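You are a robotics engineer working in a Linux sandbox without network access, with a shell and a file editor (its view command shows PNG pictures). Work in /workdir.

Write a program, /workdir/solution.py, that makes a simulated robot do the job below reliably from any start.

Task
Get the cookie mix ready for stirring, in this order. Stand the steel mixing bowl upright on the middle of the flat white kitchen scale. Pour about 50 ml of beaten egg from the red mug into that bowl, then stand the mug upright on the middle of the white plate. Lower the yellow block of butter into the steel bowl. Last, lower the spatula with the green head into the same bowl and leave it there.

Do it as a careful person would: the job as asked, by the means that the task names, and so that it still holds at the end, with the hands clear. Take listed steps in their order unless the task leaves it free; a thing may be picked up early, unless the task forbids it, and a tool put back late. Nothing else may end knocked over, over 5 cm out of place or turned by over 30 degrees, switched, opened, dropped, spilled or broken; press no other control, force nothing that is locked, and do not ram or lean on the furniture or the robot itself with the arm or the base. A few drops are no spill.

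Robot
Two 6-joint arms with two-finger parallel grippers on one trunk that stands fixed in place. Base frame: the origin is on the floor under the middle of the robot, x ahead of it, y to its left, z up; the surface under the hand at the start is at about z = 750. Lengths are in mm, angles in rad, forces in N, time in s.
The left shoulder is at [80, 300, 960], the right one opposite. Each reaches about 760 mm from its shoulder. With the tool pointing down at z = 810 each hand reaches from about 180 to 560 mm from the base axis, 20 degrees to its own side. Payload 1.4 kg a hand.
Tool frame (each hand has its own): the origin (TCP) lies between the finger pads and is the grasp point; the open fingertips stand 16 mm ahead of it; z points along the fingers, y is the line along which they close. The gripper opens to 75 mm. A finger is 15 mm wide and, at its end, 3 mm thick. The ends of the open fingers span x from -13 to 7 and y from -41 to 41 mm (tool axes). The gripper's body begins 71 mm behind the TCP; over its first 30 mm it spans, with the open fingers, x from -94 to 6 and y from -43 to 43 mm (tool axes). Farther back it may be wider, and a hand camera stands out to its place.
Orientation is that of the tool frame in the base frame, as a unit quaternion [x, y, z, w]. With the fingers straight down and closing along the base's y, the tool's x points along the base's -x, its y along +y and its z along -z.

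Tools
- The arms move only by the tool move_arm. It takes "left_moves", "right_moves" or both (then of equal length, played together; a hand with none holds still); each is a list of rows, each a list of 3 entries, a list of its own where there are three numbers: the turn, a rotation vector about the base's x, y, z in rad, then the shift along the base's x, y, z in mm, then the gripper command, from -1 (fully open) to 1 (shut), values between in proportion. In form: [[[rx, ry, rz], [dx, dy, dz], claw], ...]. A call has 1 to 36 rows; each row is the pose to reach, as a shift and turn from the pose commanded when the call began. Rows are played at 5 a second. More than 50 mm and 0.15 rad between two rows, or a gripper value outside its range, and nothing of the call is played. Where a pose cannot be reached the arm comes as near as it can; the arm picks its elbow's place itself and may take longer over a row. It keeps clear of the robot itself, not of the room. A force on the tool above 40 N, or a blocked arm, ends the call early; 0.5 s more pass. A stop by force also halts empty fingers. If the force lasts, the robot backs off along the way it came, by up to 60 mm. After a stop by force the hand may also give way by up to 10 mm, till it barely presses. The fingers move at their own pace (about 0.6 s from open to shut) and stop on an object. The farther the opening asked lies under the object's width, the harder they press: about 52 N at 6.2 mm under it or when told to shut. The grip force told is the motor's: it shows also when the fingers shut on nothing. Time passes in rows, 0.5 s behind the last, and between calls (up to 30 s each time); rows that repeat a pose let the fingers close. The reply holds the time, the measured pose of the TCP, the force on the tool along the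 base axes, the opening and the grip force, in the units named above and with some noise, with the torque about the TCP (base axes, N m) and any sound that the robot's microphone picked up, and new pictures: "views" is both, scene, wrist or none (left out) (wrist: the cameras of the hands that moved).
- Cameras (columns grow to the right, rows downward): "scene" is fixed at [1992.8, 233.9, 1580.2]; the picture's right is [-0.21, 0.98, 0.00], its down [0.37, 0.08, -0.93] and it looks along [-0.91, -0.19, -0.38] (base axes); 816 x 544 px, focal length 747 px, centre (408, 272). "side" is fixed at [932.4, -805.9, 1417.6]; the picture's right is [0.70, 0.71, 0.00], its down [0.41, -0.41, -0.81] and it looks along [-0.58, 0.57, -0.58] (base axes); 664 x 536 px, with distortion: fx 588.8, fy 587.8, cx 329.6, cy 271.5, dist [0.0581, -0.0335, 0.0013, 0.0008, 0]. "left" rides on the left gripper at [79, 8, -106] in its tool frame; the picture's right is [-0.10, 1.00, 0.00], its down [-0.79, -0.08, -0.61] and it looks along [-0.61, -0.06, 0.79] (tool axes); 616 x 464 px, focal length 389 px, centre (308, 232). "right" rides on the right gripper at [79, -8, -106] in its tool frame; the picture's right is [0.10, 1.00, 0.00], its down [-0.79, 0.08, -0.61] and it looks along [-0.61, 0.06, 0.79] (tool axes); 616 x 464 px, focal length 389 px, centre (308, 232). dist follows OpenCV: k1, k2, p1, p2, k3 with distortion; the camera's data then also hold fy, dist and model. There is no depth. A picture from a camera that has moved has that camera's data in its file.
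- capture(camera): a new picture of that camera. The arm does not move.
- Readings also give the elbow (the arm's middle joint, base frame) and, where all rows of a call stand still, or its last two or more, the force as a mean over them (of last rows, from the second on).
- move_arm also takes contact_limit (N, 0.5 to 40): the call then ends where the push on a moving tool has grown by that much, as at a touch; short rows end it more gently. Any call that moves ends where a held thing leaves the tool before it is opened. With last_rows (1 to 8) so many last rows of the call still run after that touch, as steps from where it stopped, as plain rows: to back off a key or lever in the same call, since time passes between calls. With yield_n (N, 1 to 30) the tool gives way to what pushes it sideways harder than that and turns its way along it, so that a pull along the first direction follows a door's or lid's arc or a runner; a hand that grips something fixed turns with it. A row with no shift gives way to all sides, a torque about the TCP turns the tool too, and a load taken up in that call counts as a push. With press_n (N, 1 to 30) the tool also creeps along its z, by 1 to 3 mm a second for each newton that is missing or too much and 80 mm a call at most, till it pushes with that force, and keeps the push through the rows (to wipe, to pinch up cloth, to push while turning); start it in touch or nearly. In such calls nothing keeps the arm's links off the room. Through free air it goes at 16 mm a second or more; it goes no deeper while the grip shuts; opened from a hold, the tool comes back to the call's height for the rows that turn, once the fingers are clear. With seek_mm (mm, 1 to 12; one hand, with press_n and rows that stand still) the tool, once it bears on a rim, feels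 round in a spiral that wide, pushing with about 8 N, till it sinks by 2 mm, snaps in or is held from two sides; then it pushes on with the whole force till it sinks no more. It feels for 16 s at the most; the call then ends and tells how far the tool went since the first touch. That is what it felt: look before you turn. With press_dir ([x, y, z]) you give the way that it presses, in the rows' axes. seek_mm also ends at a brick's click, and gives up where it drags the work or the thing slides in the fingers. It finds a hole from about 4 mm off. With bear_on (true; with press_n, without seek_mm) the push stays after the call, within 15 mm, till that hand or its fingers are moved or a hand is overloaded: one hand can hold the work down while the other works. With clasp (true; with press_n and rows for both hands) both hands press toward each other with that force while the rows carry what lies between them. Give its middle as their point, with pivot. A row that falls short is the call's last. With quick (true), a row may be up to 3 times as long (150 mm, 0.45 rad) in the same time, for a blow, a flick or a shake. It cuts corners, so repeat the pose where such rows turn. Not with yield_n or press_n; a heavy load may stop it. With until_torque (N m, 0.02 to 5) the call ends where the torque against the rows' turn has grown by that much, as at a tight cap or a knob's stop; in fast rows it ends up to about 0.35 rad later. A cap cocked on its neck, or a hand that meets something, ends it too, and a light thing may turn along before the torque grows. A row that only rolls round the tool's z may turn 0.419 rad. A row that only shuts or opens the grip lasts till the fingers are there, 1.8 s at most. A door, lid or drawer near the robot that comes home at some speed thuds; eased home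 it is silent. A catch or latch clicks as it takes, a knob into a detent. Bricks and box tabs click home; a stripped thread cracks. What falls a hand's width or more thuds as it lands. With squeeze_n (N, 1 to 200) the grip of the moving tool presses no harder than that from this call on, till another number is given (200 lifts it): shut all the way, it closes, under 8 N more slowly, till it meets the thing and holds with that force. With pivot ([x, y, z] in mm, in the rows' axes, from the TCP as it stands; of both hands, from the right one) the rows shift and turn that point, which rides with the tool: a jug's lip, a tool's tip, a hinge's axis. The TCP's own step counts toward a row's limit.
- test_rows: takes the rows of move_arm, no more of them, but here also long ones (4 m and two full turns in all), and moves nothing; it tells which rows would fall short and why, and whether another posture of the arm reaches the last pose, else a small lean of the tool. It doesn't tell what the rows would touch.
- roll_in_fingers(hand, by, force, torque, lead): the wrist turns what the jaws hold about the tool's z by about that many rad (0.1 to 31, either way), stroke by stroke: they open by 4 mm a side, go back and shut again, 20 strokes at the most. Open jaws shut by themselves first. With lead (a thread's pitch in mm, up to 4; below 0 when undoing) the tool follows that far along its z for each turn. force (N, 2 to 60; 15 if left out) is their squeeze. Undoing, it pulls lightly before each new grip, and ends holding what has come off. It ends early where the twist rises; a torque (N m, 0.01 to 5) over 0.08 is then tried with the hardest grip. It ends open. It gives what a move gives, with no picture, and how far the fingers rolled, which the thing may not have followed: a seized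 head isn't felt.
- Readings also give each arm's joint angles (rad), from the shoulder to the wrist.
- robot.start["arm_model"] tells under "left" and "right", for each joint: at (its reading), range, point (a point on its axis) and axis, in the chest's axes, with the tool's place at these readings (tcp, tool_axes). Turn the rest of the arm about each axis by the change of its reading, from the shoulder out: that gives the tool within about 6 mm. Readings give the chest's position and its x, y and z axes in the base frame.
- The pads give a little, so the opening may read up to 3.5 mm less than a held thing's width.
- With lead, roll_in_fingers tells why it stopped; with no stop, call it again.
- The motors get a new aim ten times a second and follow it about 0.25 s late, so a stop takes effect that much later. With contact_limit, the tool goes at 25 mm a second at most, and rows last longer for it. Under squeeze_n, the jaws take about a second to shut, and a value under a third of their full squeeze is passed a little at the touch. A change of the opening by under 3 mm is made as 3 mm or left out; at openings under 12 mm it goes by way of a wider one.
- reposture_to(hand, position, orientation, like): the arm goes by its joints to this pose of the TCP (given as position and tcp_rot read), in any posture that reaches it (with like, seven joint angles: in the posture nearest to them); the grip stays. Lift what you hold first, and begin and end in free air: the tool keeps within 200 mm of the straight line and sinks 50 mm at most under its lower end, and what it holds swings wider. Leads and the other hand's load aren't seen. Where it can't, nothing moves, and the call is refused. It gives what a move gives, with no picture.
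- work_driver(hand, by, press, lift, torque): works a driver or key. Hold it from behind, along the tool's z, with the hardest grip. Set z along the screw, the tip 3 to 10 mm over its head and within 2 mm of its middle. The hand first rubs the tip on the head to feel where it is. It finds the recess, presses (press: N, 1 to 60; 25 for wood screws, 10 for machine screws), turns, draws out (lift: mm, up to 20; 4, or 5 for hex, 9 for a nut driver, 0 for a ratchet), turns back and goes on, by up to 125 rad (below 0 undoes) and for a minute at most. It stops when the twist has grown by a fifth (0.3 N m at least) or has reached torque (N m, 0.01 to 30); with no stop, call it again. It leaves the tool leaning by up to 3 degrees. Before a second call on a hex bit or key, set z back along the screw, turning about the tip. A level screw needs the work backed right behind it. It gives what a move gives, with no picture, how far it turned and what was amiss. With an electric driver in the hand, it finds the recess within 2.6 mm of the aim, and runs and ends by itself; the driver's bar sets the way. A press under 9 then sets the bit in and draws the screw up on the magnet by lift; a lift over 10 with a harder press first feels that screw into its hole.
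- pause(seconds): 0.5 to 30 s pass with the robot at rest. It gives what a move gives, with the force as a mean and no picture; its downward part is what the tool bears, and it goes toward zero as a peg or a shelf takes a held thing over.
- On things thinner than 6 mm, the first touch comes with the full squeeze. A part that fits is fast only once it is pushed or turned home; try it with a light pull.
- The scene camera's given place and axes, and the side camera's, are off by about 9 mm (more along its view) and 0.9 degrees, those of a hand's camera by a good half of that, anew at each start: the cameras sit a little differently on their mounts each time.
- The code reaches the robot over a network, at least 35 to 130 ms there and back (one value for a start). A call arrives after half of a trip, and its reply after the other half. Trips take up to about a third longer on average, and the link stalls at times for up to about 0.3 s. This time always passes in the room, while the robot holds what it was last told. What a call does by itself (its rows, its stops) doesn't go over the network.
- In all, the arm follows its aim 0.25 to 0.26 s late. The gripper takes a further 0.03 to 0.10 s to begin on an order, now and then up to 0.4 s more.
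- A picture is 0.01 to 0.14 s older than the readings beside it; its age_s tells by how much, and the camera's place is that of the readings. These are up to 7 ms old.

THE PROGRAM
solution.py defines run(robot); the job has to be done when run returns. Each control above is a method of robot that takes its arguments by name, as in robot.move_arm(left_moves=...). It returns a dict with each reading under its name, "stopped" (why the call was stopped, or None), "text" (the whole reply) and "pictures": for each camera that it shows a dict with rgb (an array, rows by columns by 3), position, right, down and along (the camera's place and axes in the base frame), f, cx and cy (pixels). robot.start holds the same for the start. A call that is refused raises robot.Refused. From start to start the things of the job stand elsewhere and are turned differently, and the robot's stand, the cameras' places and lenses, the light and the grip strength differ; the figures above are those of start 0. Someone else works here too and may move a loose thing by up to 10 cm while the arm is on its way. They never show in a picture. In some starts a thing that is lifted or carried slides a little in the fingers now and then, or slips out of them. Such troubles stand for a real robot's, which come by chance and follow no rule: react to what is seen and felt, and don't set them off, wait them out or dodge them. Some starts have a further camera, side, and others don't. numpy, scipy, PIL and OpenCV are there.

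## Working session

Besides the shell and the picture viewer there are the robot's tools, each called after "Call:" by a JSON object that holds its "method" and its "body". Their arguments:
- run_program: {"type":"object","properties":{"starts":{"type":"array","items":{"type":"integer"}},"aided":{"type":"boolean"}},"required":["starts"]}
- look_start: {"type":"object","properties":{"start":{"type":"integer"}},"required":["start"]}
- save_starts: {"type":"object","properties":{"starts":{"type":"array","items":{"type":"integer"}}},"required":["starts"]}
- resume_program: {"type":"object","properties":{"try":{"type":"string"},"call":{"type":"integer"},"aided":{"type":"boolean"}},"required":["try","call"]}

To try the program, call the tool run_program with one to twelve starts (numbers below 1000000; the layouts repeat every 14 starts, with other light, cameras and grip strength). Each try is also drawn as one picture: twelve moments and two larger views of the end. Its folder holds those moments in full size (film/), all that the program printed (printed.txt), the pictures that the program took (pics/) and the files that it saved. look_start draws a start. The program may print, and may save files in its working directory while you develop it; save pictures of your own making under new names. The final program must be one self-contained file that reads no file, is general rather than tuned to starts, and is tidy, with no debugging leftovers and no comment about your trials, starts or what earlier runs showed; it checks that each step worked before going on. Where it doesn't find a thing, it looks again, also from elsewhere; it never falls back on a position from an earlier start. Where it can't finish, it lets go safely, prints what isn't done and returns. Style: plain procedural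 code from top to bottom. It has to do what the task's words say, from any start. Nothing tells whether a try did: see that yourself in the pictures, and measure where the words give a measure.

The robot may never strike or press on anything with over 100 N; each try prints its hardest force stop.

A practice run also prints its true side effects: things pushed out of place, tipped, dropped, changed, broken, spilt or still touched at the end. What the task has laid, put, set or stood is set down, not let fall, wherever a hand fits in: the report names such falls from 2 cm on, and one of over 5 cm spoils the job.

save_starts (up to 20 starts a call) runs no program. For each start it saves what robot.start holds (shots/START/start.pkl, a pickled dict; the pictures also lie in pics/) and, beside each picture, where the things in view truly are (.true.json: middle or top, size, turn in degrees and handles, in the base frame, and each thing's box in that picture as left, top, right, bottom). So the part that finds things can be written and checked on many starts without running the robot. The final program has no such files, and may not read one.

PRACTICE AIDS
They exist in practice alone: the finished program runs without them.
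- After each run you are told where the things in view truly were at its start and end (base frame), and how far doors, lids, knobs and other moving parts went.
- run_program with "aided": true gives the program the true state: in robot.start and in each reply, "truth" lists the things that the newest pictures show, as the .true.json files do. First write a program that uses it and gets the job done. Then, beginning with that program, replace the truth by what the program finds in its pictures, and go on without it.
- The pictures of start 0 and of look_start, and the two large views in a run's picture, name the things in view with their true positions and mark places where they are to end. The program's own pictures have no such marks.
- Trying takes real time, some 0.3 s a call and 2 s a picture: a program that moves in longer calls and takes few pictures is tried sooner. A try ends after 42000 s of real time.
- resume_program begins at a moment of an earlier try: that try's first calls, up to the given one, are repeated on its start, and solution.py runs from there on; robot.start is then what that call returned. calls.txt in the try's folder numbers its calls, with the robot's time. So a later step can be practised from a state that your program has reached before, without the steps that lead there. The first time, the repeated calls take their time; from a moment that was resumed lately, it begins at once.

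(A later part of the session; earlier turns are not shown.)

```bash
cd /workdir && sed -n 1,640p solution.py
```

```text
"""Gets the cookie mix ready: bowl onto the scale, egg in, mug onto the plate, butter in, spatula in.

Lengths are in mm. A pose is a 4 x 4 matrix in the base frame. The arms are not quite where they
read, so one Kalman filter holds both the arms' errors and the things' poses, and every picture of
a hand camera refines it by fitting the things' outlines. The egg is weighed on the scale's display.
"""
from contextlib import suppress
from itertools import islice, product
from types import SimpleNamespace

import cv2
import numpy as np
from scipy.spatial import ConvexHull
from scipy.spatial.transform import Rotation

TABLE = 750.0
HANDS = ("left", "right")
OTHER = {"left": "right", "right": "left"}
UP = np.array([0.0, 0.0, 1.0])
JOINTS = [0, 1, 3, 4, 5, 6]


class GiveUp(Exception):
    """A step cannot be finished."""


class Slipped(Exception):
    """A held thing has left the fingers."""


# ---------------------------------------------------------------- geometry

def turn(vector):
    return cv2.Rodrigues(np.asarray(vector, float))[0]


def turn_vector(matrix):
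    return Rotation.from_matrix(matrix[:3, :3]).as_rotvec()


def pose(position=(0, 0, 0), axes=np.eye(3)):
    matrix = np.eye(4)
    matrix[:3, :3], matrix[:3, 3] = axes, position
    return matrix


def spin(axis, degrees, through=(0, 0, 0)):
    """The pose that turns about an axis through a point."""
    axes = turn(unit(axis) * np.radians(degrees))
    return pose(through - axes @ through, axes)


def carry(matrix, points):
    return np.asarray(points, float) @ matrix[:3, :3].T + matrix[:3, 3]


def inverse(matrix):
    return pose(-matrix[:3, :3].T @ matrix[:3, 3], matrix[:3, :3].T)


def unit(vector):
    return np.asarray(vector, float) / (np.linalg.norm(vector, axis=-1, keepdims=True) + 1e-12)


def heading(degrees):
    return np.array([np.cos(np.radians(degrees)), np.sin(np.radians(degrees)), 0.0])


def bearing(vector):
    return np.degrees(np.arctan2(vector[1], vector[0]))


def wrapped(degrees):
    return (degrees + 180) % 360 - 180


def gap(a, b):
    """Distance of two poses as seen from above."""
    return np.linalg.norm(a[:2, 3] - b[:2, 3])


def distance_of(a, b):
    return np.linalg.norm(a[:3, 3] - b[:3, 3])


def angle_of(a, b):
    return np.degrees(np.linalg.norm(turn_vector(b @ inverse(a))))


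def lean(matrix):
    return np.degrees(np.arccos(np.clip(matrix[2, 2], -1, 1)))


def tool_down(position, yaw):
    """Fingers straight down; at yaw 0 the camera is on the robot's side and looks ahead."""
    return pose(position, spin(UP, yaw)[:3, :3] @ np.diag([-1.0, 1.0, -1.0]))


def squared_up(axes):
    u, _, vt = np.linalg.svd(np.asarray(axes, float))
    return u @ vt


def ramp(values, low, high):
    return np.clip((values - low) / (high - low), 0, 1)


# ---------------------------------------------------------------- the things' shapes
# Each thing's own frame stands on the table under its middle. x points from the scale's display to
# its pan, to the mug's handle, along the butter, and from the spatula's handle to its head, whose
# middle is its origin.

def ring(radius, z, x=0.0, y=0.0, count=48):
    return np.array([radius * heading(a) + (x, y, z) for a in np.arange(count) * 360 / count])


def slab(half_x, half_y, corner, z, x=0.0):
    return np.vstack([ring(corner, z, x + i * (half_x - corner), j * (half_y - corner), 16)
                      for i in (-1, 1) for j in (-1, 1)])


def mirrored(points):
    return np.array([(x, side * y, z) for x, y, z in points for side in (-1, 1)], float)


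PAN = np.array([18.0, 0.0, 18.0])
DISPLAY = np.array([-86.0, 0.0, 18.0])
PLATE_FLOOR = 5.0
BOWL_RADIUS, BOWL_HEIGHT = 117.0, 101.0
MUG_RADIUS, MUG_HEIGHT = 39.0, 95.0
MUG_HANDLE = np.array([(50, 0, 79), (60, 0, 79), (69, 0, 72), (72, 0, 60), (70, 0, 46), (62, 0, 34)], float)
BUTTER = np.array([100.0, 55.0, 36.0])
SPATULA_END, SPATULA_TIP = -215.0, 51.0

# An outline is the silhouette of some points, with the channel that drops across it going outward.
OUTLINES = {
    "scale": [(slab(110, 85, 19, 17.3), "blue"), (slab(12, 30, 0.5, 18, DISPLAY[0]), "dark")],
    "plate": [(ring(100, 21), "blue")],
    "bowl": [(np.vstack([ring(114 + 3 * np.cos(a), 98 + 3 * np.sin(a)) for a in np.arange(8) * np.pi / 4]), "steel")],
    "mug": [(ring(37.8, 95), "green"), (np.vstack([ring(39.5, 93.5), ring(37.3, 6), ring(35, 1)]), "red")],
    "butter": [(np.vstack([slab(49.7, 27.2, 2, 2), slab(49.7, 27.2, 2, 33.5), slab(48, 25.5, 2, 36)]), "yellow")],
    "spatula": [(mirrored([(-54, 10, 3), (-54, 10, 10), (-52, 13, 6), (-28, 26.5, 5), (46, 27, 5),
                           (48.5, 22, 5), (50.5, 13, 5), (51.5, 4, 5)]), "green")],
}
THINGS = list(OUTLINES)

# Points round the things that are carried.
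BODIES = {
    "bowl": np.vstack([ring(r, z, count=24) for r, z in ((58, 0), (76, 10), (91, 25), (103, 50), (117, 95), (117, 101))]),
    "mug": np.vstack([ring(40, 0, count=24), ring(40, 95, count=24), MUG_HANDLE + (5, 0, 0)]),
    "butter": OUTLINES["butter"][0][0],
    "spatula": np.vstack([OUTLINES["spatula"][0][0], mirrored([(x, 9, 6) for x in np.linspace(SPATULA_END, -60, 9)])]),
}

# For the search from above: height of the telling face, its outline, its colour, the yaws to try.
FACES = {
    "scale": (18, slab(110, 85, 19, 0), "white", range(0, 180, 10)),
    "plate": (21, ring(100, 0), "white", [0]),
    "bowl": (99, ring(117, 0), "steel", [0]),
    "mug": (95, ring(37.8, 0), "green", [0]),
    "butter": (26, slab(51, 30, 3, 0), "yellow", range(0, 180, 15)),
    "spatula": (6, OUTLINES["spatula"][0][0], "green", range(0, 360, 15)),
}


# ---------------------------------------------------------------- the arms and the filter
# An arm's errors: a small turn and shift of the link before each joint, and of the camera's mount.
# A thing's entries: a turn and a shift from its reference pose, both along the base axes.

LINK_TILT = np.radians([0.9, 0.2, 0.15, 0.1, 0.15, 0.1])
JOINT_OFFSET = np.radians([0.6, 0.7, 0.3, 3.0, 1.3, 1.8])
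LINK_SHIFT = [9.0, 2.3, 0.5, 0.5, 0.5, 2.0]
MOUNT_SPREAD = np.r_[np.radians([0.4] * 3), 3.5, 3.5, 8.0]
PICTURE_SPREAD = np.r_[np.radians([0.2] * 3), [1.2] * 3]
RESTING_SPREAD = np.array([0.002, 0.002, 0.5, 60.0, 60.0, 0.5])
SLOTS = {hand: slice(42 * i, 42 * i + 42) for i, hand in enumerate(HANDS)}
SLOTS.update({name: slice(84 + 6 * i, 90 + 6 * i) for i, name in enumerate(THINGS)})


def arm_of(start, hand):
    told, picture = start["arm_model"][hand], start["pictures"][hand]
    chest = pose(start["chest position"], squared_up(np.transpose(start["chest axes"])))
    return SimpleNamespace(
        at=np.array(told["at"])[JOINTS], limits=np.array(told["range"])[JOINTS],
        points=carry(chest, np.array(told["point"])[JOINTS]),
        axes=unit(np.array(told["axis"])[JOINTS] @ chest[:3, :3].T),
        tool=chest @ pose(told["tcp"], squared_up(np.transpose(told["tool_axes"]))),
        mount=inverse(read_tool(start, hand)) @ read_camera(picture), lens=picture, stills=[], calibrated=False,
        claw=-1.0, gripped=0.0, command=read_tool(start, hand), load=None, borne=None)


def begin(robot):
    """Everything that the program knows, in one record."""
    arms = {hand: arm_of(robot.start, hand) for hand in HANDS}
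    size = SLOTS[THINGS[-1]].stop
    cover = np.eye(size)
    for hand, arm in arms.items():
        block = np.diag(np.r_[np.c_[np.repeat(LINK_TILT, 3).reshape(6, 3), np.repeat(LINK_SHIFT, 3).reshape(6, 3)].ravel(),
                              MOUNT_SPREAD] ** 2)
        for j, axis in enumerate(arm.axes):
            block[6 * j:6 * j + 3, 6 * j:6 * j + 3] += np.outer(axis, axis) * JOINT_OFFSET[j] ** 2
        cover[SLOTS[hand], SLOTS[hand]], arm.drift = block, 0.002 * block
    return SimpleNamespace(robot=robot, reply=robot.start, arms=arms, mean=np.zeros(size), cover=cover,
                           references={}, held={}, supports=dict.fromkeys(THINGS, 0.0), sources={}, wood={},
                           tolerances=dict.fromkeys(THINGS, 8.0), handle_score=0.0, unseen=None, wariness=0,
                           tare=None, poured=0, butter_spots=None)


def read_tool(reply, hand):
    return pose(reply[hand + "_position"], Rotation.from_quat(reply[hand + "_tcp_rot"]).as_matrix())


def read_camera(picture):
    return pose(picture["position"], squared_up(np.c_[picture["right"], picture["down"], picture["along"]]))


def read_joints(reply, hand):
    return np.array(reply[hand + "_joint angles"])[JOINTS]


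def forward(arm, joints, errors=None):
    """The tool's pose, and for each joint its point, its axis and the axes of the link before it."""
    chain, links = np.eye(4), []
    for j, (point, axis) in enumerate(zip(arm.points, arm.axes)):
        if errors is not None:
            tilt = turn(errors[6 * j:6 * j + 3])
            chain = chain @ pose(point - tilt @ point + errors[6 * j + 3:6 * j + 6], tilt)
        links.append((carry(chain, point), chain[:3, :3] @ axis, chain[:3, :3]))
        axes = turn(axis * (joints[j] - arm.at[j]))
        chain = chain @ pose(point - axes @ point, axes)
    return chain @ arm.tool, links


def solve_joints(S, hand, target, guess=None):
    """Joint readings that bring the true tool to a pose, and the room left to the limits (rad)."""
    arm = S.arms[hand]
    joints = arm.at.copy() if guess is None else guess.copy()
    for _ in range(30):
        tool, links = forward(arm, joints, S.mean[SLOTS[hand]])
        miss = np.r_[target[:3, 3] - tool[:3, 3], 200 * turn_vector(target[:3, :3] @ tool[:3, :3].T)]
        if np.abs(miss).max() < 0.1:
            return joints, np.minimum(joints - arm.limits[:, 0], arm.limits[:, 1] - joints).min()
        points, axes = np.array([link[0] for link in links]), np.array([link[1] for link in links])
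        slope = np.c_[np.cross(axes, tool[:3, 3] - points), 200 * axes].T
        step = np.linalg.solve(slope.T @ slope + 50 * np.eye(6), slope.T @ miss)
        joints = np.clip(joints + step * min(1, 0.6 / np.abs(step).max()), *arm.limits.T)
    return joints, -np.linalg.norm(miss) / 200


def true_tool(S, hand):
    return forward(S.arms[hand], read_joints(S.reply, hand), S.mean[SLOTS[hand]])[0]


def mount_error(mean, hand):
    errors = mean[SLOTS[hand]]
    return pose(errors[39:], turn(errors[36:39]))


def true_camera(S, view, mean):
    """A picture's camera pose, and how its turn and shift depend on the arm's errors."""
    arm = S.arms[view.hand]
    tool, links = forward(arm, view.joints, mean[SLOTS[view.hand]])
    camera = tool @ view.mount @ mount_error(mean, view.hand)
    slope = []
    for point, _, axes in links + [(camera[:3, 3], None, camera[:3, :3])]:
        slope += [np.c_[axes.T, np.cross(axes.T, camera[:3, 3] - point)], np.c_[np.zeros((3, 3)), axes.T]]
    return camera, np.vstack(slope).T


def nudged(matrix, change):
    return pose(matrix[:3, 3] + change[3:], turn(change[:3]) @ matrix[:3, :3])


def where(S, name):
    if name in S.held:
        hand, grip = S.held[name]
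        return true_tool(S, hand) @ grip
    return nudged(S.references[name], S.mean[SLOTS[name]])


def forgetting(S, name, spread):
    """The filter's mean and covariance without what it knew of a thing."""
    mean, cover, slot = S.mean.copy(), S.cover.copy(), SLOTS[name]
    mean[slot], cover[slot, :], cover[:, slot] = 0, 0, 0
    cover[slot, slot] = np.diag(spread ** 2)
    return mean, cover


def assume(S, name, matrix):
    S.mean, S.cover = forgetting(S, name, RESTING_SPREAD)
    S.references[name] = matrix


def standing(position, yaw, height=0.0):
    return pose((position[0], position[1], TABLE + height), spin(UP, yaw)[:3, :3])


# ---------------------------------------------------------------- pictures

FINGER = np.array([(7, 0, 16), (7, 4, 16), (-9, 0, 16), (-45, 0, -20), (-94, 0, -60), (7, 25, -45), (7, 33, -71), (7, 0, -71)])
FINGERTIP = np.array([6.0, 1.5, 15.5])
WOOD = np.array([-0.18, -0.3, 5.0])
CELL = 3.0
REACHES = (16, 16, 13, 10, 7, 5, 4, 3, 2.5, 2.5)
EDGE_NOISE, FINE_DEPTH = 1.5, 270.0
NECK_SHARE = 0.27  # of the outline of the spatula's head, which its handle may hide
EDGE_STEP = {"blue": 0.035, "dark": 0.025, "steel": 0.03, "red": 0.04, "yellow": 0.012, "green": 0.04}


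def project(lens, camera, points):
    local = (np.asarray(points, float) - camera[:3, 3]) @ camera[:3, :3]
    return local[..., :2] / np.maximum(local[..., 2:], 1.0) * lens["f"] + (lens["cx"], lens["cy"])


def sample(image, pixels):
    grid = np.asarray(pixels, np.float32).reshape(len(pixels), -1, 2)
    values = cv2.remap(image, grid[..., 0], grid[..., 1], cv2.INTER_LINEAR, borderMode=cv2.BORDER_CONSTANT)
    return values.reshape(pixels.shape[:-1] + image.shape[2:])


def finger_points(points, side, width):
    return (points + (0, width / 2, 0)) * (1, side, 1)


def view_of(S, hand, reply):
    """A hand camera's picture with its colours measured against the table's wood."""
    picture, width = reply["pictures"][hand], S.reply[hand + "_width"]
    joints = read_joints(S.reply, hand)
    mount = inverse(forward(S.arms[hand], joints)[0]) @ read_camera(picture)
    free = np.zeros(picture["rgb"].shape[:2], np.uint8)
    free[2:int(0.8 * len(free)), 2:-2] = 1
    for side in (-1, 1):
        corners = project(picture, S.arms[hand].mount @ mount_error(S.mean, hand), finger_points(FINGER, side, width))
        corners = cv2.convexHull(np.clip(corners, -3000, 3000).astype(np.int32))
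        cv2.fillConvexPoly(free, corners, 0)
        cv2.polylines(free, [corners], True, 0, 10 if S.arms[hand].calibrated else 50)
    logs = np.log(cv2.GaussianBlur(picture["rgb"].astype(np.float32), (0, 0), 0.9) + 10)
    red, green, blue = logs.transpose(2, 0, 1)
    tones = np.dstack([green - red, blue - green, green])
    woody = (free > 0) & (np.abs(tones[..., :2] - WOOD[:2]) < (0.1, 0.12)).all(axis=2) & (green > 4.3)
    if woody.mean() > 0.15:
        S.wood[hand] = np.median(tones[woody], axis=0)
    greener, bluer, brighter = (tones - S.wood.get(hand, WOOD)).astype(np.float32).transpose(2, 0, 1)
    pale = ramp(greener, -0.02, 0.07) * ramp(bluer, 0.08, 0.18) * ramp(greener, 0.5, 0.4)
    colours = {
        "white": pale * ramp(bluer, 0.17, 0.26) * ramp(brighter, -0.55, -0.3),
        "red": ramp(greener, -0.2, -0.36),
        "green": ramp(greener, 0.28, 0.4) * ramp(bluer, 0.3, 0.2),
        "yellow": ramp(greener, 0.04, 0.1) * ramp(greener, 0.35, 0.27) * ramp(bluer, 0.15, 0.08) * ramp(brighter, -0.3, -0.05),
    }
    channels = {"blue": blue, "dark": -red, "steel": 2 * blue - red - 0.5 * green,
                "red": red - green, "yellow": 1.25 * green - red - 0.1 * blue, "green": green - red}
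    return SimpleNamespace(hand=hand, lens=picture, joints=joints, mount=mount, free=free.astype(np.float32),
                           colours=colours, channels=channels, logs=logs)


def fit_mount(S, hand):
    """Corrects the camera's mount by the open fingertips, which stay dark in every picture."""
    arm, slot = S.arms[hand], slice(SLOTS[hand].stop - 6, SLOTS[hand].stop)
< truncated lines 360-379 >
...librated:
        gain = np.linalg.solve(spread, slope @ S.cover).T
        S.mean, S.cover = S.mean + gain @ surprise, S.cover - gain @ slope @ S.cover


def silhouette(lens, camera, matrix, points):
    """Points along the outline that a convex shape shows: in its frame, in the picture, and the outward normals."""
    local = carry(inverse(camera) @ matrix, points)
    points = points[local[:, 2] > 25]
    if len(points) < 4:
        return np.zeros((0, 3)), np.zeros((0, 2)), np.zeros((0, 2))
    pixels = project(lens, camera, carry(matrix, points))
    order = ConvexHull(pixels, qhull_options="QJ").vertices
    order = np.r_[order, order[0]]
    sides = np.diff(pixels[order], axis=0)
    lengths = np.r_[0, np.cumsum(np.linalg.norm(sides, axis=1))]
    marks = np.linspace(0, lengths[-1], int(np.clip(lengths[-1] / 5, 24, 120)), endpoint=False) + 0.3
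    along = np.array([np.interp(marks, lengths, points[order, k]) for k in range(3)]).T
    sides = unit(sides[np.clip(np.searchsorted(lengths, marks) - 1, 0, len(sides) - 1)])
    return along, project(lens, camera, carry(matrix, along)), np.c_[sides[:, 1], -sides[:, 0]]


def edges_near(view, channel, pixels, normals, reach):
    """Where a channel drops along each normal, and whether it clearly does."""
    steps = np.arange(-reach - 1.5, reach + 1.6, 0.5)
    tangents = np.c_[-normals[:, 1], normals[:, 0]]
    lines = pixels[:, None] + steps[:, None] * normals[:, None]
    values = np.mean([sample(view.channels[channel], lines + side * tangents[:, None]) for side in (-1.5, 0, 1.5)], axis=0)
    free = sample(view.free, lines) > 0.99
    drops, steps = (values[:, :-4] - values[:, 4:]) / 2 * (free[:, :-4] & free[:, 4:]), steps[2:-2]
    peaks = (drops[:, 1:-1] >= drops[:, :-2]) & (drops[:, 1:-1] >= drops[:, 2:])
    worth = peaks * np.sqrt(np.maximum(drops[:, 1:-1], 0)) * np.exp(-0.5 * (steps[1:-1] / reach) ** 2)
    rows, best = np.arange(len(pixels)), worth.argmax(axis=1) + 1
    before, peak, after = drops[rows, best - 1], drops[rows, best], drops[rows, best + 1]
    offsets = steps[best] + 0.25 * np.clip((before - after) / np.minimum(before - 2 * peak + after, -1e-9), -1, 1)
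    return pixels + offsets[:, None] * normals, (peak > EDGE_STEP[channel]) & peaks[rows, best - 1]


def fit(S, view, name, reference, prior, reaches, first=None):
    """An iterated Kalman update that lays a thing's outlines on the picture's edges. It changes nothing in S."""
    (mean, cover), slot, size = prior, SLOTS[name], len(S.mean)
    start, spread = np.r_[mean, np.zeros(6)], np.diag(np.r_[np.zeros(size), PICTURE_SPREAD ** 2])
    spread[:size, :size] = cover
    state = start if first is None else np.r_[first, np.zeros(6)]
    for reach in reaches:
        camera, arm_slope = true_camera(S, view, state)
        camera, matrix = nudged(camera, state[size:]), nudged(reference, state[slot])
        slopes, misses, shown, whole = [np.zeros((0, 12))], [np.zeros(0)], 0, 0
        for points, channel in OUTLINES[name]:
            along, pixels, normals = silhouette(view.lens, camera, matrix, points)
            if not len(along):
                return None
            world = carry(matrix, along)
            local = carry(inverse(camera), world)
            slack = np.clip(FINE_DEPTH / local[:, 2].mean(), 1, 2.5)
            edges, clear = edges_near(view, channel, pixels, normals, reach * slack)
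            free = sample(view.free, pixels) > 0.99
            shown, whole = shown + free.sum(), whole + len(free)
            pull = np.c_[normals, -(normals * local[:, :2]).sum(axis=1) / local[:, 2]] * view.lens["f"] / local[:, 2:]
            pull = pull @ camera[:3, :3].T
            slope = np.c_[np.cross(pull, world - camera[:3, 3]), -pull, np.cross(world - matrix[:3, 3], pull), pull]
            slopes.append(slope[clear & free] / slack)
            misses.append(((edges - pixels) * normals).sum(axis=1)[clear & free] / slack)
        slopes, misses = np.vstack(slopes), np.concatenate(misses)
        if len(misses) < 12:
            return None
        link = np.zeros((12, size + 6))
        link[:6, SLOTS[view.hand]], link[:6, size:], link[6:, slot] = arm_slope, np.eye(6), np.eye(6)
        local_spread, moved = link @ spread @ link.T, link @ (state - start)
        left = misses
        for _ in range(3):
            weights = 1 / (1 + (left / (0.45 * reach)) ** 2) ** (1 if reach > 6 else 2) / max(EDGE_NOISE, 0.35 * reach) ** 2
            knowledge = slopes.T @ (weights[:, None] * slopes)
            mixer = np.linalg.inv(np.eye(12) + knowledge @ local_spread)
            push = mixer @ (slopes.T @ (weights * (misses + slopes @ moved)))
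            left = misses + slopes @ (moved - local_spread @ push)
        state = start + spread @ link.T @ push
    cover = (spread - spread @ link.T @ mixer @ knowledge @ link @ spread)[:size, :size]
    match = (np.abs(left) < 1.3).sum() / shown / (1 - NECK_SHARE * (name == "spatula"))
    return SimpleNamespace(mean=state[:size], cover=(cover + cover.T) / 2,
                           camera=nudged(true_camera(S, view, state)[0], state[size:]), pose=nudged(reference, state[slot]),
                           shown=shown / whole, match=match, strain=push @ local_spread @ push)


def face_scores(view, name, pixels, free):
    """For each yaw, how well a thing's face covers its colour in a picture as seen from above."""
    _, outline, colour, yaws = FACES[name]
    likeness = (2 * sample(view.colours[colour], pixels) - 1) * free
    middle, disc = int(np.abs(outline[:, :2]).max() * 1.3 / CELL) + 8, cv2.getStructuringElement(cv2.MORPH_ELLIPSE, (11, 11))
    scores = []
    for yaw in yaws:
        face = np.zeros((2 * middle + 1,) * 2, np.float32)
        corners = np.rint(carry(spin(UP, yaw), outline)[:, :2] / CELL + middle).astype(np.int32)
        cv2.fillConvexPoly(face, cv2.convexHull(corners), 1)
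        around, border = cv2.dilate(face, disc) - face, face - cv2.erode(face, disc)
        scores.append(cv2.filter2D(likeness, -1, (face / face.sum() + border / border.sum()) / 2 - 0.6 * around / around.sum()))
    return scores


def rim_scores(view, name, pixels, free):
    """How well a round rim lies on edges that drop outward, in a picture as seen from above."""
    _, outline, channel, _ = FACES[name]
    above = cv2.GaussianBlur(sample(view.channels[channel], pixels), (0, 0), 1.0)
    slopes = -np.dstack(np.gradient(above)[::-1]) * (cv2.erode(free.astype(np.float32), np.ones((5, 5)))[..., None] > 0.99)
    slopes /= np.linalg.norm(slopes, axis=2, keepdims=True) + 0.02
    radius = np.abs(outline[:, :2]).max() / CELL
    offsets = np.dstack(np.meshgrid(*[np.arange(-int(radius) - 4, int(radius) + 5)] * 2))
    band = np.exp(-0.5 * ((np.linalg.norm(offsets, axis=2) - radius) / 0.8) ** 2)
    score = sum(cv2.filter2D(slopes[..., k], -1, band * unit(offsets)[..., k] / band.sum()) for k in (0, 1))
    if name == "mug":
        nearby = (np.linalg.norm(offsets, axis=2) > radius).astype(np.float32)
        score *= ramp(cv2.filter2D(sample(view.colours["red"], pixels) * free, -1, nearby / nearby.sum()), 0.0, 0.04)
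    return [score + 0.4]


def candidates(S, view, name, mean, near):
    """The likeliest poses of a thing in a picture."""
    height, _, _, yaws = FACES[name]
    camera = true_camera(S, view, mean)[0]
    xs, ys = np.arange(40, 900, CELL), camera[1, 3] + np.arange(-600, 600, CELL)
    grid = np.dstack([*np.meshgrid(xs, ys), np.full((len(ys), len(xs)), TABLE + height + S.supports[name])])
    pixels = project(view.lens, camera, grid)
    free = sample(view.free, pixels) * ((grid - camera[:3, 3]) @ camera[:3, 2] > 30)
    allowed = (grid[..., 0] > 130) & (grid[..., 0] < 740)
    if near is not None:
        allowed &= np.linalg.norm(grid[..., :2] - near[:2, 3], axis=2) < 160
    scores = np.array((rim_scores if name in ("bowl", "mug") else face_scores)(view, name, pixels, free)) * allowed
    best, found = scores.max(axis=0), []
    while len(found) < 3 and best.max() > 0.62:
        row, column = np.unravel_index(best.argmax(), best.shape)
        found.append(standing(grid[row, column], yaws[scores[:, row, column].argmax()], S.supports[name]))
        best[np.linalg.norm(grid - grid[row, column], axis=2) < 35] = 0
    return found


def looks_like_scale(view, result):
    """Tells whether a fitted scale has a plain pan, and a display that is darker than the top beside it."""
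    def shown(image, points):
        pixels = project(view.lens, result.camera, carry(result.pose, points))
        return sample(image, pixels)[sample(view.free, pixels) > 0.99]

    patch = np.array([(x, y, 0) for x in (-7, 0, 7) for y in range(-24, 25, 6)])
    display, beside = (shown(view.logs, patch + DISPLAY + (x, 0, 0)) @ (1.0, -1.0, 0.5) for x in (0, 26))
    slopes = shown(np.hypot(*np.gradient(view.channels["blue"])), PAN + list(product(range(-72, 73, 4), range(-72, 73, 4), [0])))
    return (min(len(display), len(beside), len(slopes)) > 10 and result.match > 0.7
            and np.median(beside) - np.median(display) > 0.08 and (slopes > 0.04).mean() < 0.2)


def trusted(result, least_shown=0.45):
    return result is not None and result.shown >= least_shown and result.match >= 0.6 and result.strain < 40


def search(S, view, name, near=None):
    """The best fit of a thing in a picture, whatever was known of its pose."""
    prior, results = forgetting(S, name, RESTING_SPREAD), []
    slope = true_camera(S, view, S.mean)[1][:3]
    arm_cover = S.cover[SLOTS[view.hand], SLOTS[view.hand]]
    variances, directions = np.linalg.eigh(slope @ arm_cover @ slope.T)
    doubt = np.zeros(len(S.mean))
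    doubt[SLOTS[view.hand]] = arm_cover @ slope.T @ directions[:, -1] / np.sqrt(variances[-1])
    for sigmas in (0, -1.3, 1.3) if variances[-1] > np.radians(1.5) ** 2 else (0,):
        first = prior[0] + sigmas * doubt
        for guess in candidates(S, view, name, first, near):
            for flip in (0, 180) if name in ("scale", "spatula") else (0,):
                result = fit(S, view, name, guess @ spin(UP, flip), prior, REACHES, first)
                if trusted(result) and (name != "scale" or looks_like_scale(view, result)):
                    results.append(result)
    return max(results, key=lambda result: result.match * result.shown ** 0.5, default=None)


def adopt(S, name, result):
    S.mean, S.cover, S.references[name] = result.mean.copy(), result.cover, result.pose
    S.mean[SLOTS[name]] = 0


def unblocked(S, view, name):
    """The view without the parts where tall things stand before a thing."""
    camera, free = true_camera(S, view, S.mean)[0], view.free.copy()
    far = np.linalg.norm(where(S, name)[:3, 3] - camera[:3, 3]) if name in S.references else 0
    for other in ({"bowl", "mug"} & set(S.references) | set(S.held)) - {name}:
        points = carry(where(S, other), BODIES[other])
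        ahead = points[(points - camera[:3, 3]) @ camera[:3, 2] > 10]
        if len(ahead) > 2 and (other in S.held or np.linalg.norm(points.mean(axis=0) - camera[:3, 3]) < far + 30):
            hull = cv2.convexHull(np.clip(project(view.lens, camera, ahead), -9000, 9000).astype(np.int32))
            cv2.fillConvexPoly(free, hull, 0)
            cv2.polylines(free, [hull], True, 0, 8)
    return SimpleNamespace(**dict(vars(view), free=free))


def follow(S, view, name, least_shown, reaches, first=None):
    """The fit of a thing that is taken not to have moved; None if the picture does not bear that out."""
    result = fit(S, view, name, S.references[name], (S.mean, S.cover), reaches, first)
    return result if trusted(result, least_shown) and result.strain < 22 else None


def observe(S, view, name, least_shown=0.35):
    """Updates a resting thing from a picture. Tells whether the picture shows it, there or elsewhere."""
    view = unblocked(S, view, name)
    last = where(S, name) if name in S.references else None
    result = None if last is None else follow(S, view, name, least_shown, REACHES[1:])
    if result is None:
        found = search(S, view, name, last)
        if found is None:
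            return False
        if last is not None and gap(found.pose, last) < 55:  # the arm may be off, rather than the thing
            first = found.mean.copy()
            first[SLOTS[name]] = np.r_[0, 0, 0, found.pose[:3, 3] - S.references[name][:3, 3]]
            result = follow(S, view, name, least_shown, REACHES[2:], first)
        if result is None:
            result = found
            S.handle_score *= name != "mug"
    adopt(S, name, result)
    if name == "mug":
        find_handle(S, view, result.camera)
    return True


def find_handle(S, view, camera):
    """Turns the mug's frame toward the red that stands out from its body."""
    mug = where(S, "mug")
    body = project(view.lens, camera, carry(mug, OUTLINES["mug"][1][0]))
    body = cv2.convexHull(np.clip(body, -3000, 3000).astype(np.int32))
    outside = view.free.copy()
    cv2.fillConvexPoly(outside, body, 0)
    cv2.polylines(outside, [body], True, 0, 6)
    yaws = np.arange(0, 360, 4)
    pixels = project(view.lens, camera, np.array([carry(mug @ spin(UP, yaw), MUG_HANDLE) for yaw in yaws]))
    scores = sample(outside * (2 * view.colours["red"] - 1), pixels).mean(axis=1)
    scores = (scores + np.roll(scores, 1) + np.roll(scores, -1)) / 3
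    if scores.max() > max(0.25, 0.85 * S.handle_score):
        S.references["mug"] = S.references["mug"] @ spin(UP, yaws[scores.argmax()])
        S.handle_score = scores.max()


def fit_loosely(S, view, name, reference, pivot, shift):
    """A fit of a thing that is free to swing about a point and to shift a little, with the camera taken as known."""
    slot, swing = SLOTS[name], np.eye(6)
    swing[3:, :3] = np.cross(np.eye(3), reference[:3, 3] - pivot).T
    mean, cover = S.mean.copy(), np.zeros_like(S.cover)
    mean[slot], cover[slot, slot] = 0, swing @ np.diag(np.r_[[np.radians(7)] * 3, [shift] * 3] ** 2) @ swing.T
    return fit(S, view, name, reference, (mean, cover), (24, 24, 20) + REACHES)


def observe_held(S, view, name):
    """Measures how a held thing sits in the fingers, between which it may have pivoted. Tells whether the picture shows it."""
    hand, grip = S.held[name]
    tool, view, rated = true_tool(S, hand), unblocked(S, view, name), []
    for degrees in (0, -8, 8, -16, 16, -24, 24, -32, 32):
        result = fit_loosely(S, view, name, tool @ spin((0, 1, 0), degrees) @ grip, tool[:3, 3], 4 if hand == view.hand else 8)
        if trusted(result, 0.2):
            rated.append((result.match - abs(degrees) / 400, result))
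    if rated:
        best = max(rated, key=lambda entry: entry[0])[1]
        S.held[name] = (hand, inverse(tool) @ true_camera(S, view, S.mean)[0] @ inverse(best.camera) @ best.pose)
    return bool(rated)


# ---------------------------------------------------------------- moving

CRUISE = 930.0
STIFFNESS = np.array([80.0, 80.0, 80.0, 10.0, 10.0, 10.0])
OPEN, SHUT = -1.0, 1.0
```

Call:
{"method": "run_program", "body": {"starts": [31016,31019,31021,31008,31009]}}

```text
start 31016: the program ran to its end; ended at 327 s after 224 calls; force stops 0; side effects: none; picture: runs/035_start31016/film.png
truly, at the start (base frame, mm): steel mixing bowl middle [570.0, 150.0, 801.0], turned -90.0 degrees; kitchen scale pan top [398.0, 0.0, 768.0], turned -90.0 degrees; mug middle [377.0, -185.0, 797.0], turned -150.0 degrees; side plate middle [323.0, -427.0, 761.0], turned -21.0 degrees; butter middle [391.0, 177.0, 768.0], turned -98.0 degrees; silicone spatula middle [380.0, 300.0, 756.0], turned 0.0 degrees; lid middle [570.0, 370.0, 853.0], turned -80.0 degrees; choc spread jar middle [570.0, 370.0, 805.0], turned -80.0 degrees; kitchen scale tare button middle [294.0, -55.0, 769.0], slid to -0.0 (shut 0.0, open 2.0); kitchen scale middle [380.0, 0.0, 759.0], turned -90.0 degrees; checked tea towel middle [679.0, -207.0, 752.0], its own corners [[620.0, -395.0, 751.0], [619.0, -394.0, 753.0], [874.0, -235.0, 753.0], [875.0, -236.0, 751.0]], 51% lying open; teaspoon middle [350.0, 650.0, 757.0], turned -90.0 degrees; wooden spoon middle [680.0, -475.0, 758.0], turned 2.0 degrees; salt drum middle [814.0, 255.0, 840.0], turned -65.0 degrees
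truly, at the end (base frame, mm): steel mixing bowl middle [398.0, -3.0, 819.0], turned -108.0 degrees; kitchen scale pan top [398.0, 0.0, 768.0], turned -90.0 degrees; mug middle [310.0, -419.0, 802.0], turned 151.0 degrees; side plate middle [323.0, -427.0, 761.0], turned -21.0 degrees; butter middle [435.0, 18.0, 819.0], turned -45.0 degrees; silicone spatula middle [331.0, 22.0, 857.0], turned -53.0 degrees; lid middle [570.0, 370.0, 853.0], turned -80.0 degrees; teaspoon middle [350.0, 650.0, 757.0], turned -90.0 degrees; choc spread jar middle [570.0, 370.0, 805.0], turned -80.0 degrees; kitchen scale tare button middle [294.0, -55.0, 769.0], slid to -0.0 (shut 0.0, open 2.0)
truly, parts that move: kitchen scale tare button slides from 0 (shut) to 2 (open) mm: -0 at the start, -0 to -0 on the way, -0 at the end
All steps are done, with 54 g of egg in the bowl.

start 31019: the program ran to its end; ended at 377 s after 256 calls; force stops 0; side effects: butter broken; picture: runs/035_start31019/film.png
truly, at the start (base frame, mm): steel mixing bowl middle [520.0, 200.0, 801.0], turned -90.0 degrees; kitchen scale pan top [348.0, 50.0, 768.0], turned -90.0 degrees; mug middle [299.0, -165.0, 797.0], turned -106.0 degrees; side plate middle [302.0, -405.0, 761.0], turned 118.0 degrees; butter middle [308.0, 226.0, 768.0], turned 13.0 degrees; silicone spatula middle [349.0, 452.0, 756.0], turned 52.0 degrees; lid middle [520.0, 420.0, 853.0], turned -80.0 degrees; choc spread jar middle [520.0, 420.0, 805.0], turned -80.0 degrees; kitchen scale middle [330.0, 50.0, 759.0], turned -90.0 degrees; checked tea towel middle [629.0, -157.0, 752.0], its own corners [[570.0, -345.0, 751.0], [569.0, -344.0, 753.0], [824.0, -185.0, 753.0], [825.0, -186.0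, 751.0]], 51% lying open; wooden spoon middle [630.0, -425.0, 758.0], turned 2.0 degrees; kitchen scale tare button middle [244.0, -5.0, 769.0], slid to -0.0 (shut 0.0, open 2.0); salt drum lid middle [764.0, 305.0, 928.0], turned -65.0 degrees; salt drum middle [764.0, 305.0, 840.0], turned -65.0 degrees; teaspoon middle [300.0, 700.0, 757.0], turned -90.0 degrees; tablespoon middle [760.0, -356.0, 754.0], turned -174.0 degrees
truly, at the end (base frame, mm): steel mixing bowl middle [346.0, 45.0, 819.0], turned -114.0 degrees; kitchen scale pan top [348.0, 50.0, 768.0], turned -90.0 degrees; mug middle [286.0, -403.0, 802.0], turned 179.0 degrees; side plate middle [302.0, -405.0, 761.0], turned 118.0 degrees; butter middle [374.0, 73.0, 819.0], turned -39.0 degrees; silicone spatula middle [291.0, 59.0, 853.0], turned -40.0 degrees; lid middle [520.0, 420.0, 853.0], turned -80.0 degrees; choc spread jar middle [520.0, 420.0, 805.0], turned -80.0 degrees; teaspoon middle [300.0, 700.0, 757.0], turned -90.0 degrees; wooden spoon middle [630.0, -425.0, 758.0], turned 2.0 degrees; kitchen scale middle [330.0, 50.0, 759.0], turned -90.0 degrees
truly, parts that move: kitchen scale tare button slides from 0 (shut) to 2 (open) mm: -0 at the start, -0 to -0 on the way, -0 at the end; dial turns from 0 (shut) to 355 (open) degrees: 0 at the start, 0 to 0 on the way, 0 at the end
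All steps are done, with 53 g of egg in the bowl.

start 31021: the program ran to its end; ended at 361 s after 250 calls; force stops 0; side effects: none; picture: runs/035_start31021/film.png
truly, at the start (base frame, mm): steel mixing bowl middle [520.0, 150.0, 801.0], turned -90.0 degrees; kitchen scale pan top [348.0, 0.0, 768.0], turned -90.0 degrees; mug middle [314.0, -207.0, 797.0], turned -69.0 degrees; side plate middle [291.0, -425.0, 761.0], turned -73.0 degrees; butter middle [314.0, 177.0, 768.0], turned 150.0 degrees; silicone spatula middle [288.0, 361.0, 756.0], turned 156.0 degrees; lid middle [520.0, 370.0, 853.0], turned -80.0 degrees; choc spread jar middle [520.0, 370.0, 805.0], turned -80.0 degrees; checked tea towel middle [629.0, -207.0, 752.0], its own corners [[570.0, -395.0, 751.0], [569.0, -394.0, 753.0], [824.0, -235.0, 753.0], [825.0, -236.0, 751.0]], 51% lying open; kitchen scale tare button middle [244.0, -55.0, 769.0], slid to -0.0 (shut 0.0, open 2.0); kitchen scale middle [330.0, 0.0, 759.0], turned -90.0 degrees; wooden spoon middle [630.0, -475.0, 758.0], turned 2.0 degrees; teaspoon middle [300.0, 650.0, 757.0], turned -90.0 degrees; salt drum middle [764.0, 255.0, 840.0], turned -65.0 degrees; tablespoon middle [760.0, -406.0, 754.0], turned -174.0 degrees
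truly, at the end (base frame, mm): steel mixing bowl middle [348.0, -5.0, 819.0], turned -113.0 degrees; kitchen scale pan top [348.0, 0.0, 768.0], turned -90.0 degrees; mug middle [313.0, -426.0, 802.0], turned 0.0 degrees; side plate middle [291.0, -425.0, 761.0], turned -73.0 degrees; butter middle [380.0, 23.0, 819.0], turned 139.0 degrees; silicone spatula middle [362.0, -82.0, 858.0], turned 130.0 degrees; lid middle [520.0, 370.0, 853.0], turned -80.0 degrees; choc spread jar middle [520.0, 370.0, 805.0], turned -80.0 degrees; teaspoon middle [300.0, 650.0, 757.0], turned -90.0 degrees; wooden spoon middle [630.0, -475.0, 758.0], turned 2.0 degrees; kitchen scale tare button middle [244.0, -55.0, 769.0], slid to -0.0 (shut 0.0, open 2.0); dial middle [500.0, 745.0, 798.0], turned to 0.0 degrees (shut 0.0, open 355.0); kitchen timer middle [500.0, 745.0, 767.0], turned -75.0 degrees
truly, parts that move: kitchen scale tare button slides from 0 (shut) to 2 (open) mm: -0 at the start, -0 to -0 on the way, -0 at the end; dial turns from 0 (shut) to 355 (open) degrees: 0 at the start, 0 to 0 on the way, 0 at the end
All steps are done, with 50 g of egg in the bowl.

start 31008: the program ran to its end; ended at 298 s after 209 calls; force stops 0; side effects: none; picture: runs/035_start31008/film.png
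truly, at the start (base frame, mm): steel mixing bowl middle [570.0, 200.0, 801.0], turned -90.0 degrees; kitchen scale pan top [398.0, 50.0, 768.0], turned -90.0 degrees; mug middle [269.0, -126.0, 797.0], turned -69.0 degrees; side plate middle [349.0, -343.0, 761.0], turned 20.0 degrees; butter middle [271.0, 236.0, 768.0], turned -73.0 degrees; silicone spatula middle [366.0, 292.0, 756.0], turned -84.0 degrees; lid middle [570.0, 420.0, 853.0], turned -80.0 degrees; choc spread jar middle [570.0, 420.0, 805.0], turned -80.0 degrees; kitchen scale middle [380.0, 50.0, 759.0], turned -90.0 degrees; kitchen scale tare button middle [294.0, -5.0, 769.0], slid to -0.0 (shut 0.0, open 2.0); checked tea towel middle [679.0, -157.0, 752.0], its own corners [[620.0, -345.0, 751.0], [619.0, -344.0, 753.0], [874.0, -185.0, 753.0], [875.0, -186.0, 751.0]], 51% lying open; wooden spoon middle [680.0, -425.0, 758.0], turned 2.0 degrees; teaspoon middle [350.0, 700.0, 757.0], turned -90.0 degrees; salt drum lid middle [814.0, 305.0, 928.0], turned -65.0 degrees; salt drum middle [814.0, 305.0, 840.0], turned -65.0 degrees
truly, at the end (base frame, mm): steel mixing bowl middle [393.0, 47.0, 819.0], turned -109.0 degrees; kitchen scale pan top [398.0, 50.0, 768.0], turned -90.0 degrees; mug middle [371.0, -349.0, 802.0], turned -15.0 degrees; side plate middle [349.0, -343.0, 761.0], turned 20.0 degrees; butter middle [364.0, 27.0, 819.0], turned -42.0 degrees; silicone spatula middle [374.0, 114.0, 854.0], turned -38.0 degrees; lid middle [570.0, 420.0, 853.0], turned -80.0 degrees; choc spread jar middle [570.0, 420.0, 805.0], turned -80.0 degrees; teaspoon middle [350.0, 700.0, 757.0], turned -90.0 degrees; kitchen scale middle [380.0, 50.0, 759.0], turned -90.0 degrees
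truly, parts that move: kitchen scale tare button slides from 0 (shut) to 2 (open) mm: -0 at the start, -0 to -0 on the way, -0 at the end
All steps are done, with 48 g of egg in the bowl.

start 31009: the program ran to its end; ended at 312 s after 224 calls; force stops 0; side effects: none; picture: runs/035_start31009/film.png
truly, at the start (base frame, mm): steel mixing bowl middle [570.0, 200.0, 801.0], turned -90.0 degrees; kitchen scale pan top [398.0, 50.0, 768.0], turned -90.0 degrees; mug middle [407.0, -146.0, 797.0], turned -167.0 degrees; side plate middle [352.0, -351.0, 761.0], turned 179.0 degrees; butter middle [325.0, 238.0, 768.0], turned 117.0 degrees; silicone spatula middle [337.0, 450.0, 756.0], turned 145.0 degrees; lid middle [570.0, 420.0, 853.0], turned -80.0 degrees; choc spread jar middle [570.0, 420.0, 805.0], turned -80.0 degrees; kitchen scale middle [380.0, 50.0, 759.0], turned -90.0 degrees; kitchen scale tare button middle [294.0, -5.0, 769.0], slid to -0.0 (shut 0.0, open 2.0); checked tea towel middle [679.0, -157.0, 752.0], its own corners [[620.0, -345.0, 751.0], [619.0, -344.0, 753.0], [874.0, -185.0, 753.0], [875.0, -186.0, 751.0]], 51% lying open; wooden spoon middle [680.0, -425.0, 758.0], turned 2.0 degrees; teaspoon middle [350.0, 700.0, 757.0], turned -90.0 degrees; salt drum lid middle [814.0, 305.0, 928.0], turned -65.0 degrees; salt drum middle [814.0, 305.0, 840.0], turned -65.0 degrees
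truly, at the end (base frame, mm): steel mixing bowl middle [395.0, 45.0, 819.0], turned -110.0 degrees; kitchen scale pan top [398.0, 50.0, 768.0], turned -90.0 degrees; mug middle [336.0, -348.0, 802.0], turned 169.0 degrees; side plate middle [352.0, -351.0, 761.0], turned 180.0 degrees; butter middle [377.0, 15.0, 821.0], turned 139.0 degrees; silicone spatula middle [464.0, 32.0, 856.0], turned 139.0 degrees; lid middle [570.0, 420.0, 853.0], turned -80.0 degrees; choc spread jar middle [570.0, 420.0, 805.0], turned -80.0 degrees; teaspoon middle [350.0, 700.0, 757.0], turned -90.0 degrees; kitchen scale middle [380.0, 50.0, 759.0], turned -90.0 degrees
truly, parts that move: kitchen scale tare button slides from 0 (shut) to 2 (open) mm: -0 at the start, -0 to -0 on the way, -0 at the end; dial turns from 0 (shut) to 355 (open) degrees: 0 at the start, 0 to 0 on the way, 0 at the end
All steps are done, with 49 g of egg in the bowl.
```

View /workdir/runs/035_start31019/film.png

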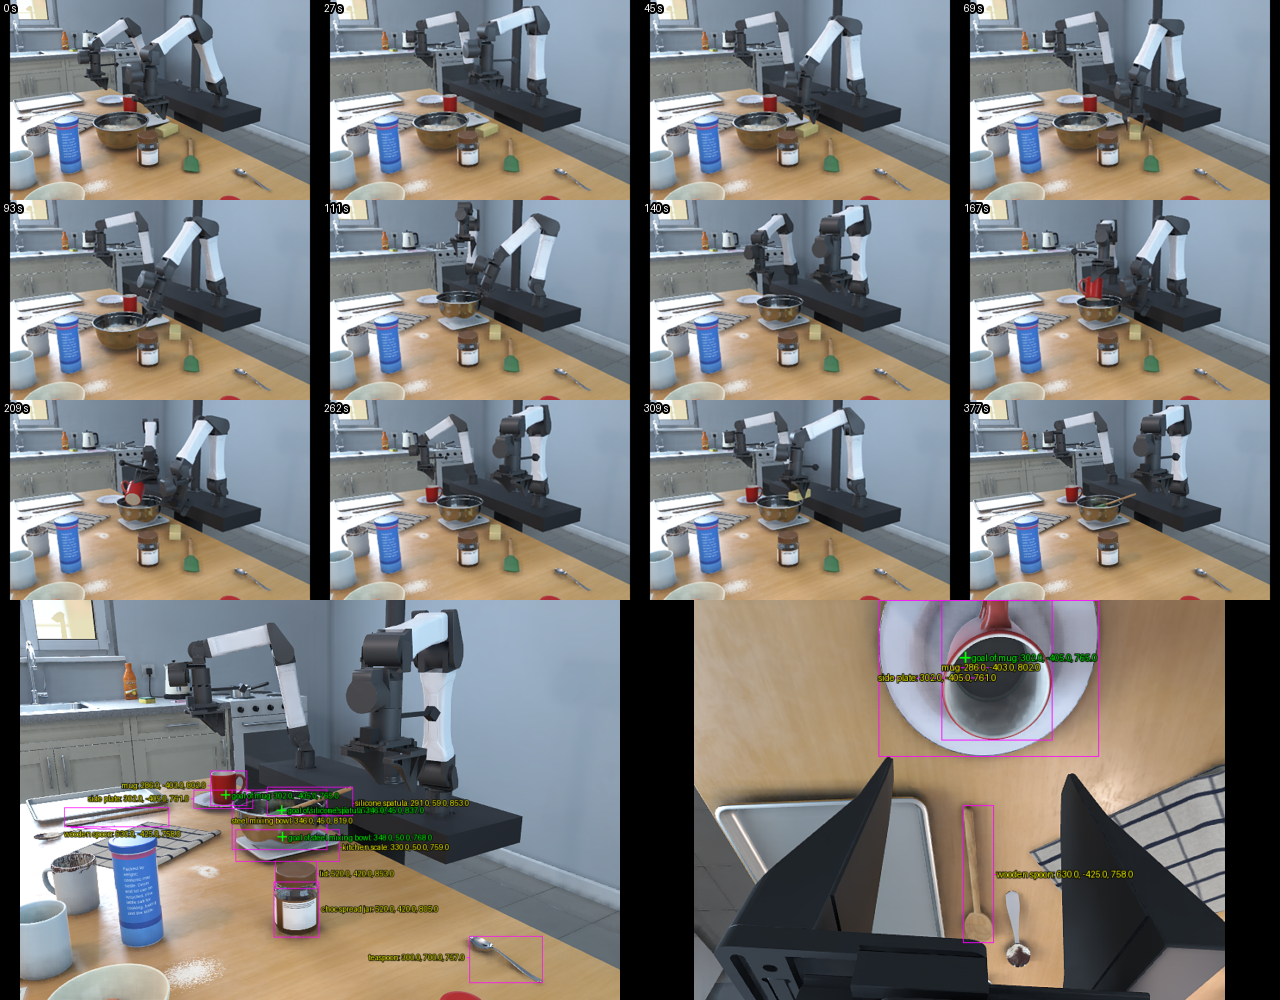

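```bash
cd /workdir && ls runs/035_start31019; wc runs/035_start31019/calls.txt; cut -c1-220 runs/035_start31019/calls.txt | sed -n 1,70p
```

```text
calls.txt
film
film.png
pics
printed.txt
solution.py
 256 1024 5021 runs/035_start31019/calls.txt
1 1.2 s move_arm
2 3.5 s move_arm
3 3.6 s capture
4 7.6 s move_arm
5 7.7 s capture
6 11.2 s move_arm
7 11.4 s capture
8 15.1 s move_arm
9 15.3 s capture
10 18.6 s move_arm
11 18.8 s capture
12 21.2 s move_arm
13 23.5 s move_arm
14 23.6 s capture
15 27.0 s move_arm
16 27.2 s capture
17 29.6 s move_arm
18 29.7 s capture
19 32.5 s move_arm
20 32.6 s capture
21 35.6 s move_arm
22 36.9 s move_arm
23 39.4 s move_arm
24 39.6 s capture
25 43.0 s move_arm
26 43.1 s capture
27 45.3 s move_arm
28 45.6 s capture
29 48.4 s move_arm
30 49.6 s move_arm
31 50.8 s move_arm
32 51.9 s move_arm
33 52.9 s move_arm
34 53.9 s move_arm
35 55.7 s move_arm
36 56.9 s move_arm
37 58.2 s move_arm
38 59.2 s move_arm
39 60.5 s move_arm
40 64.2 s move_arm
41 67.0 s move_arm
42 68.0 s move_arm
43 69.3 s move_arm
44 71.3 s move_arm
45 72.6 s move_arm
46 75.7 s move_arm
47 78.5 s move_arm
48 78.6 s capture
49 82.6 s move_arm
50 82.8 s capture
51 84.7 s move_arm
52 85.7 s move_arm
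53 86.7 s move_arm
54 87.7 s move_arm
55 87.8 s capture
56 90.7 s move_arm
57 91.7 s move_arm
58 93.0 s move_arm
59 96.9 s move_arm
60 97.1 s capture
61 99.9 s move_arm
62 100.1 s capture
63 102.5 s move_arm
64 102.7 s capture
65 105.3 s move_arm
66 105.5 s capture
67 109.8 s move_arm
68 109.9 s capture
69 111.3 s move_arm
70 111.5 s capture
```

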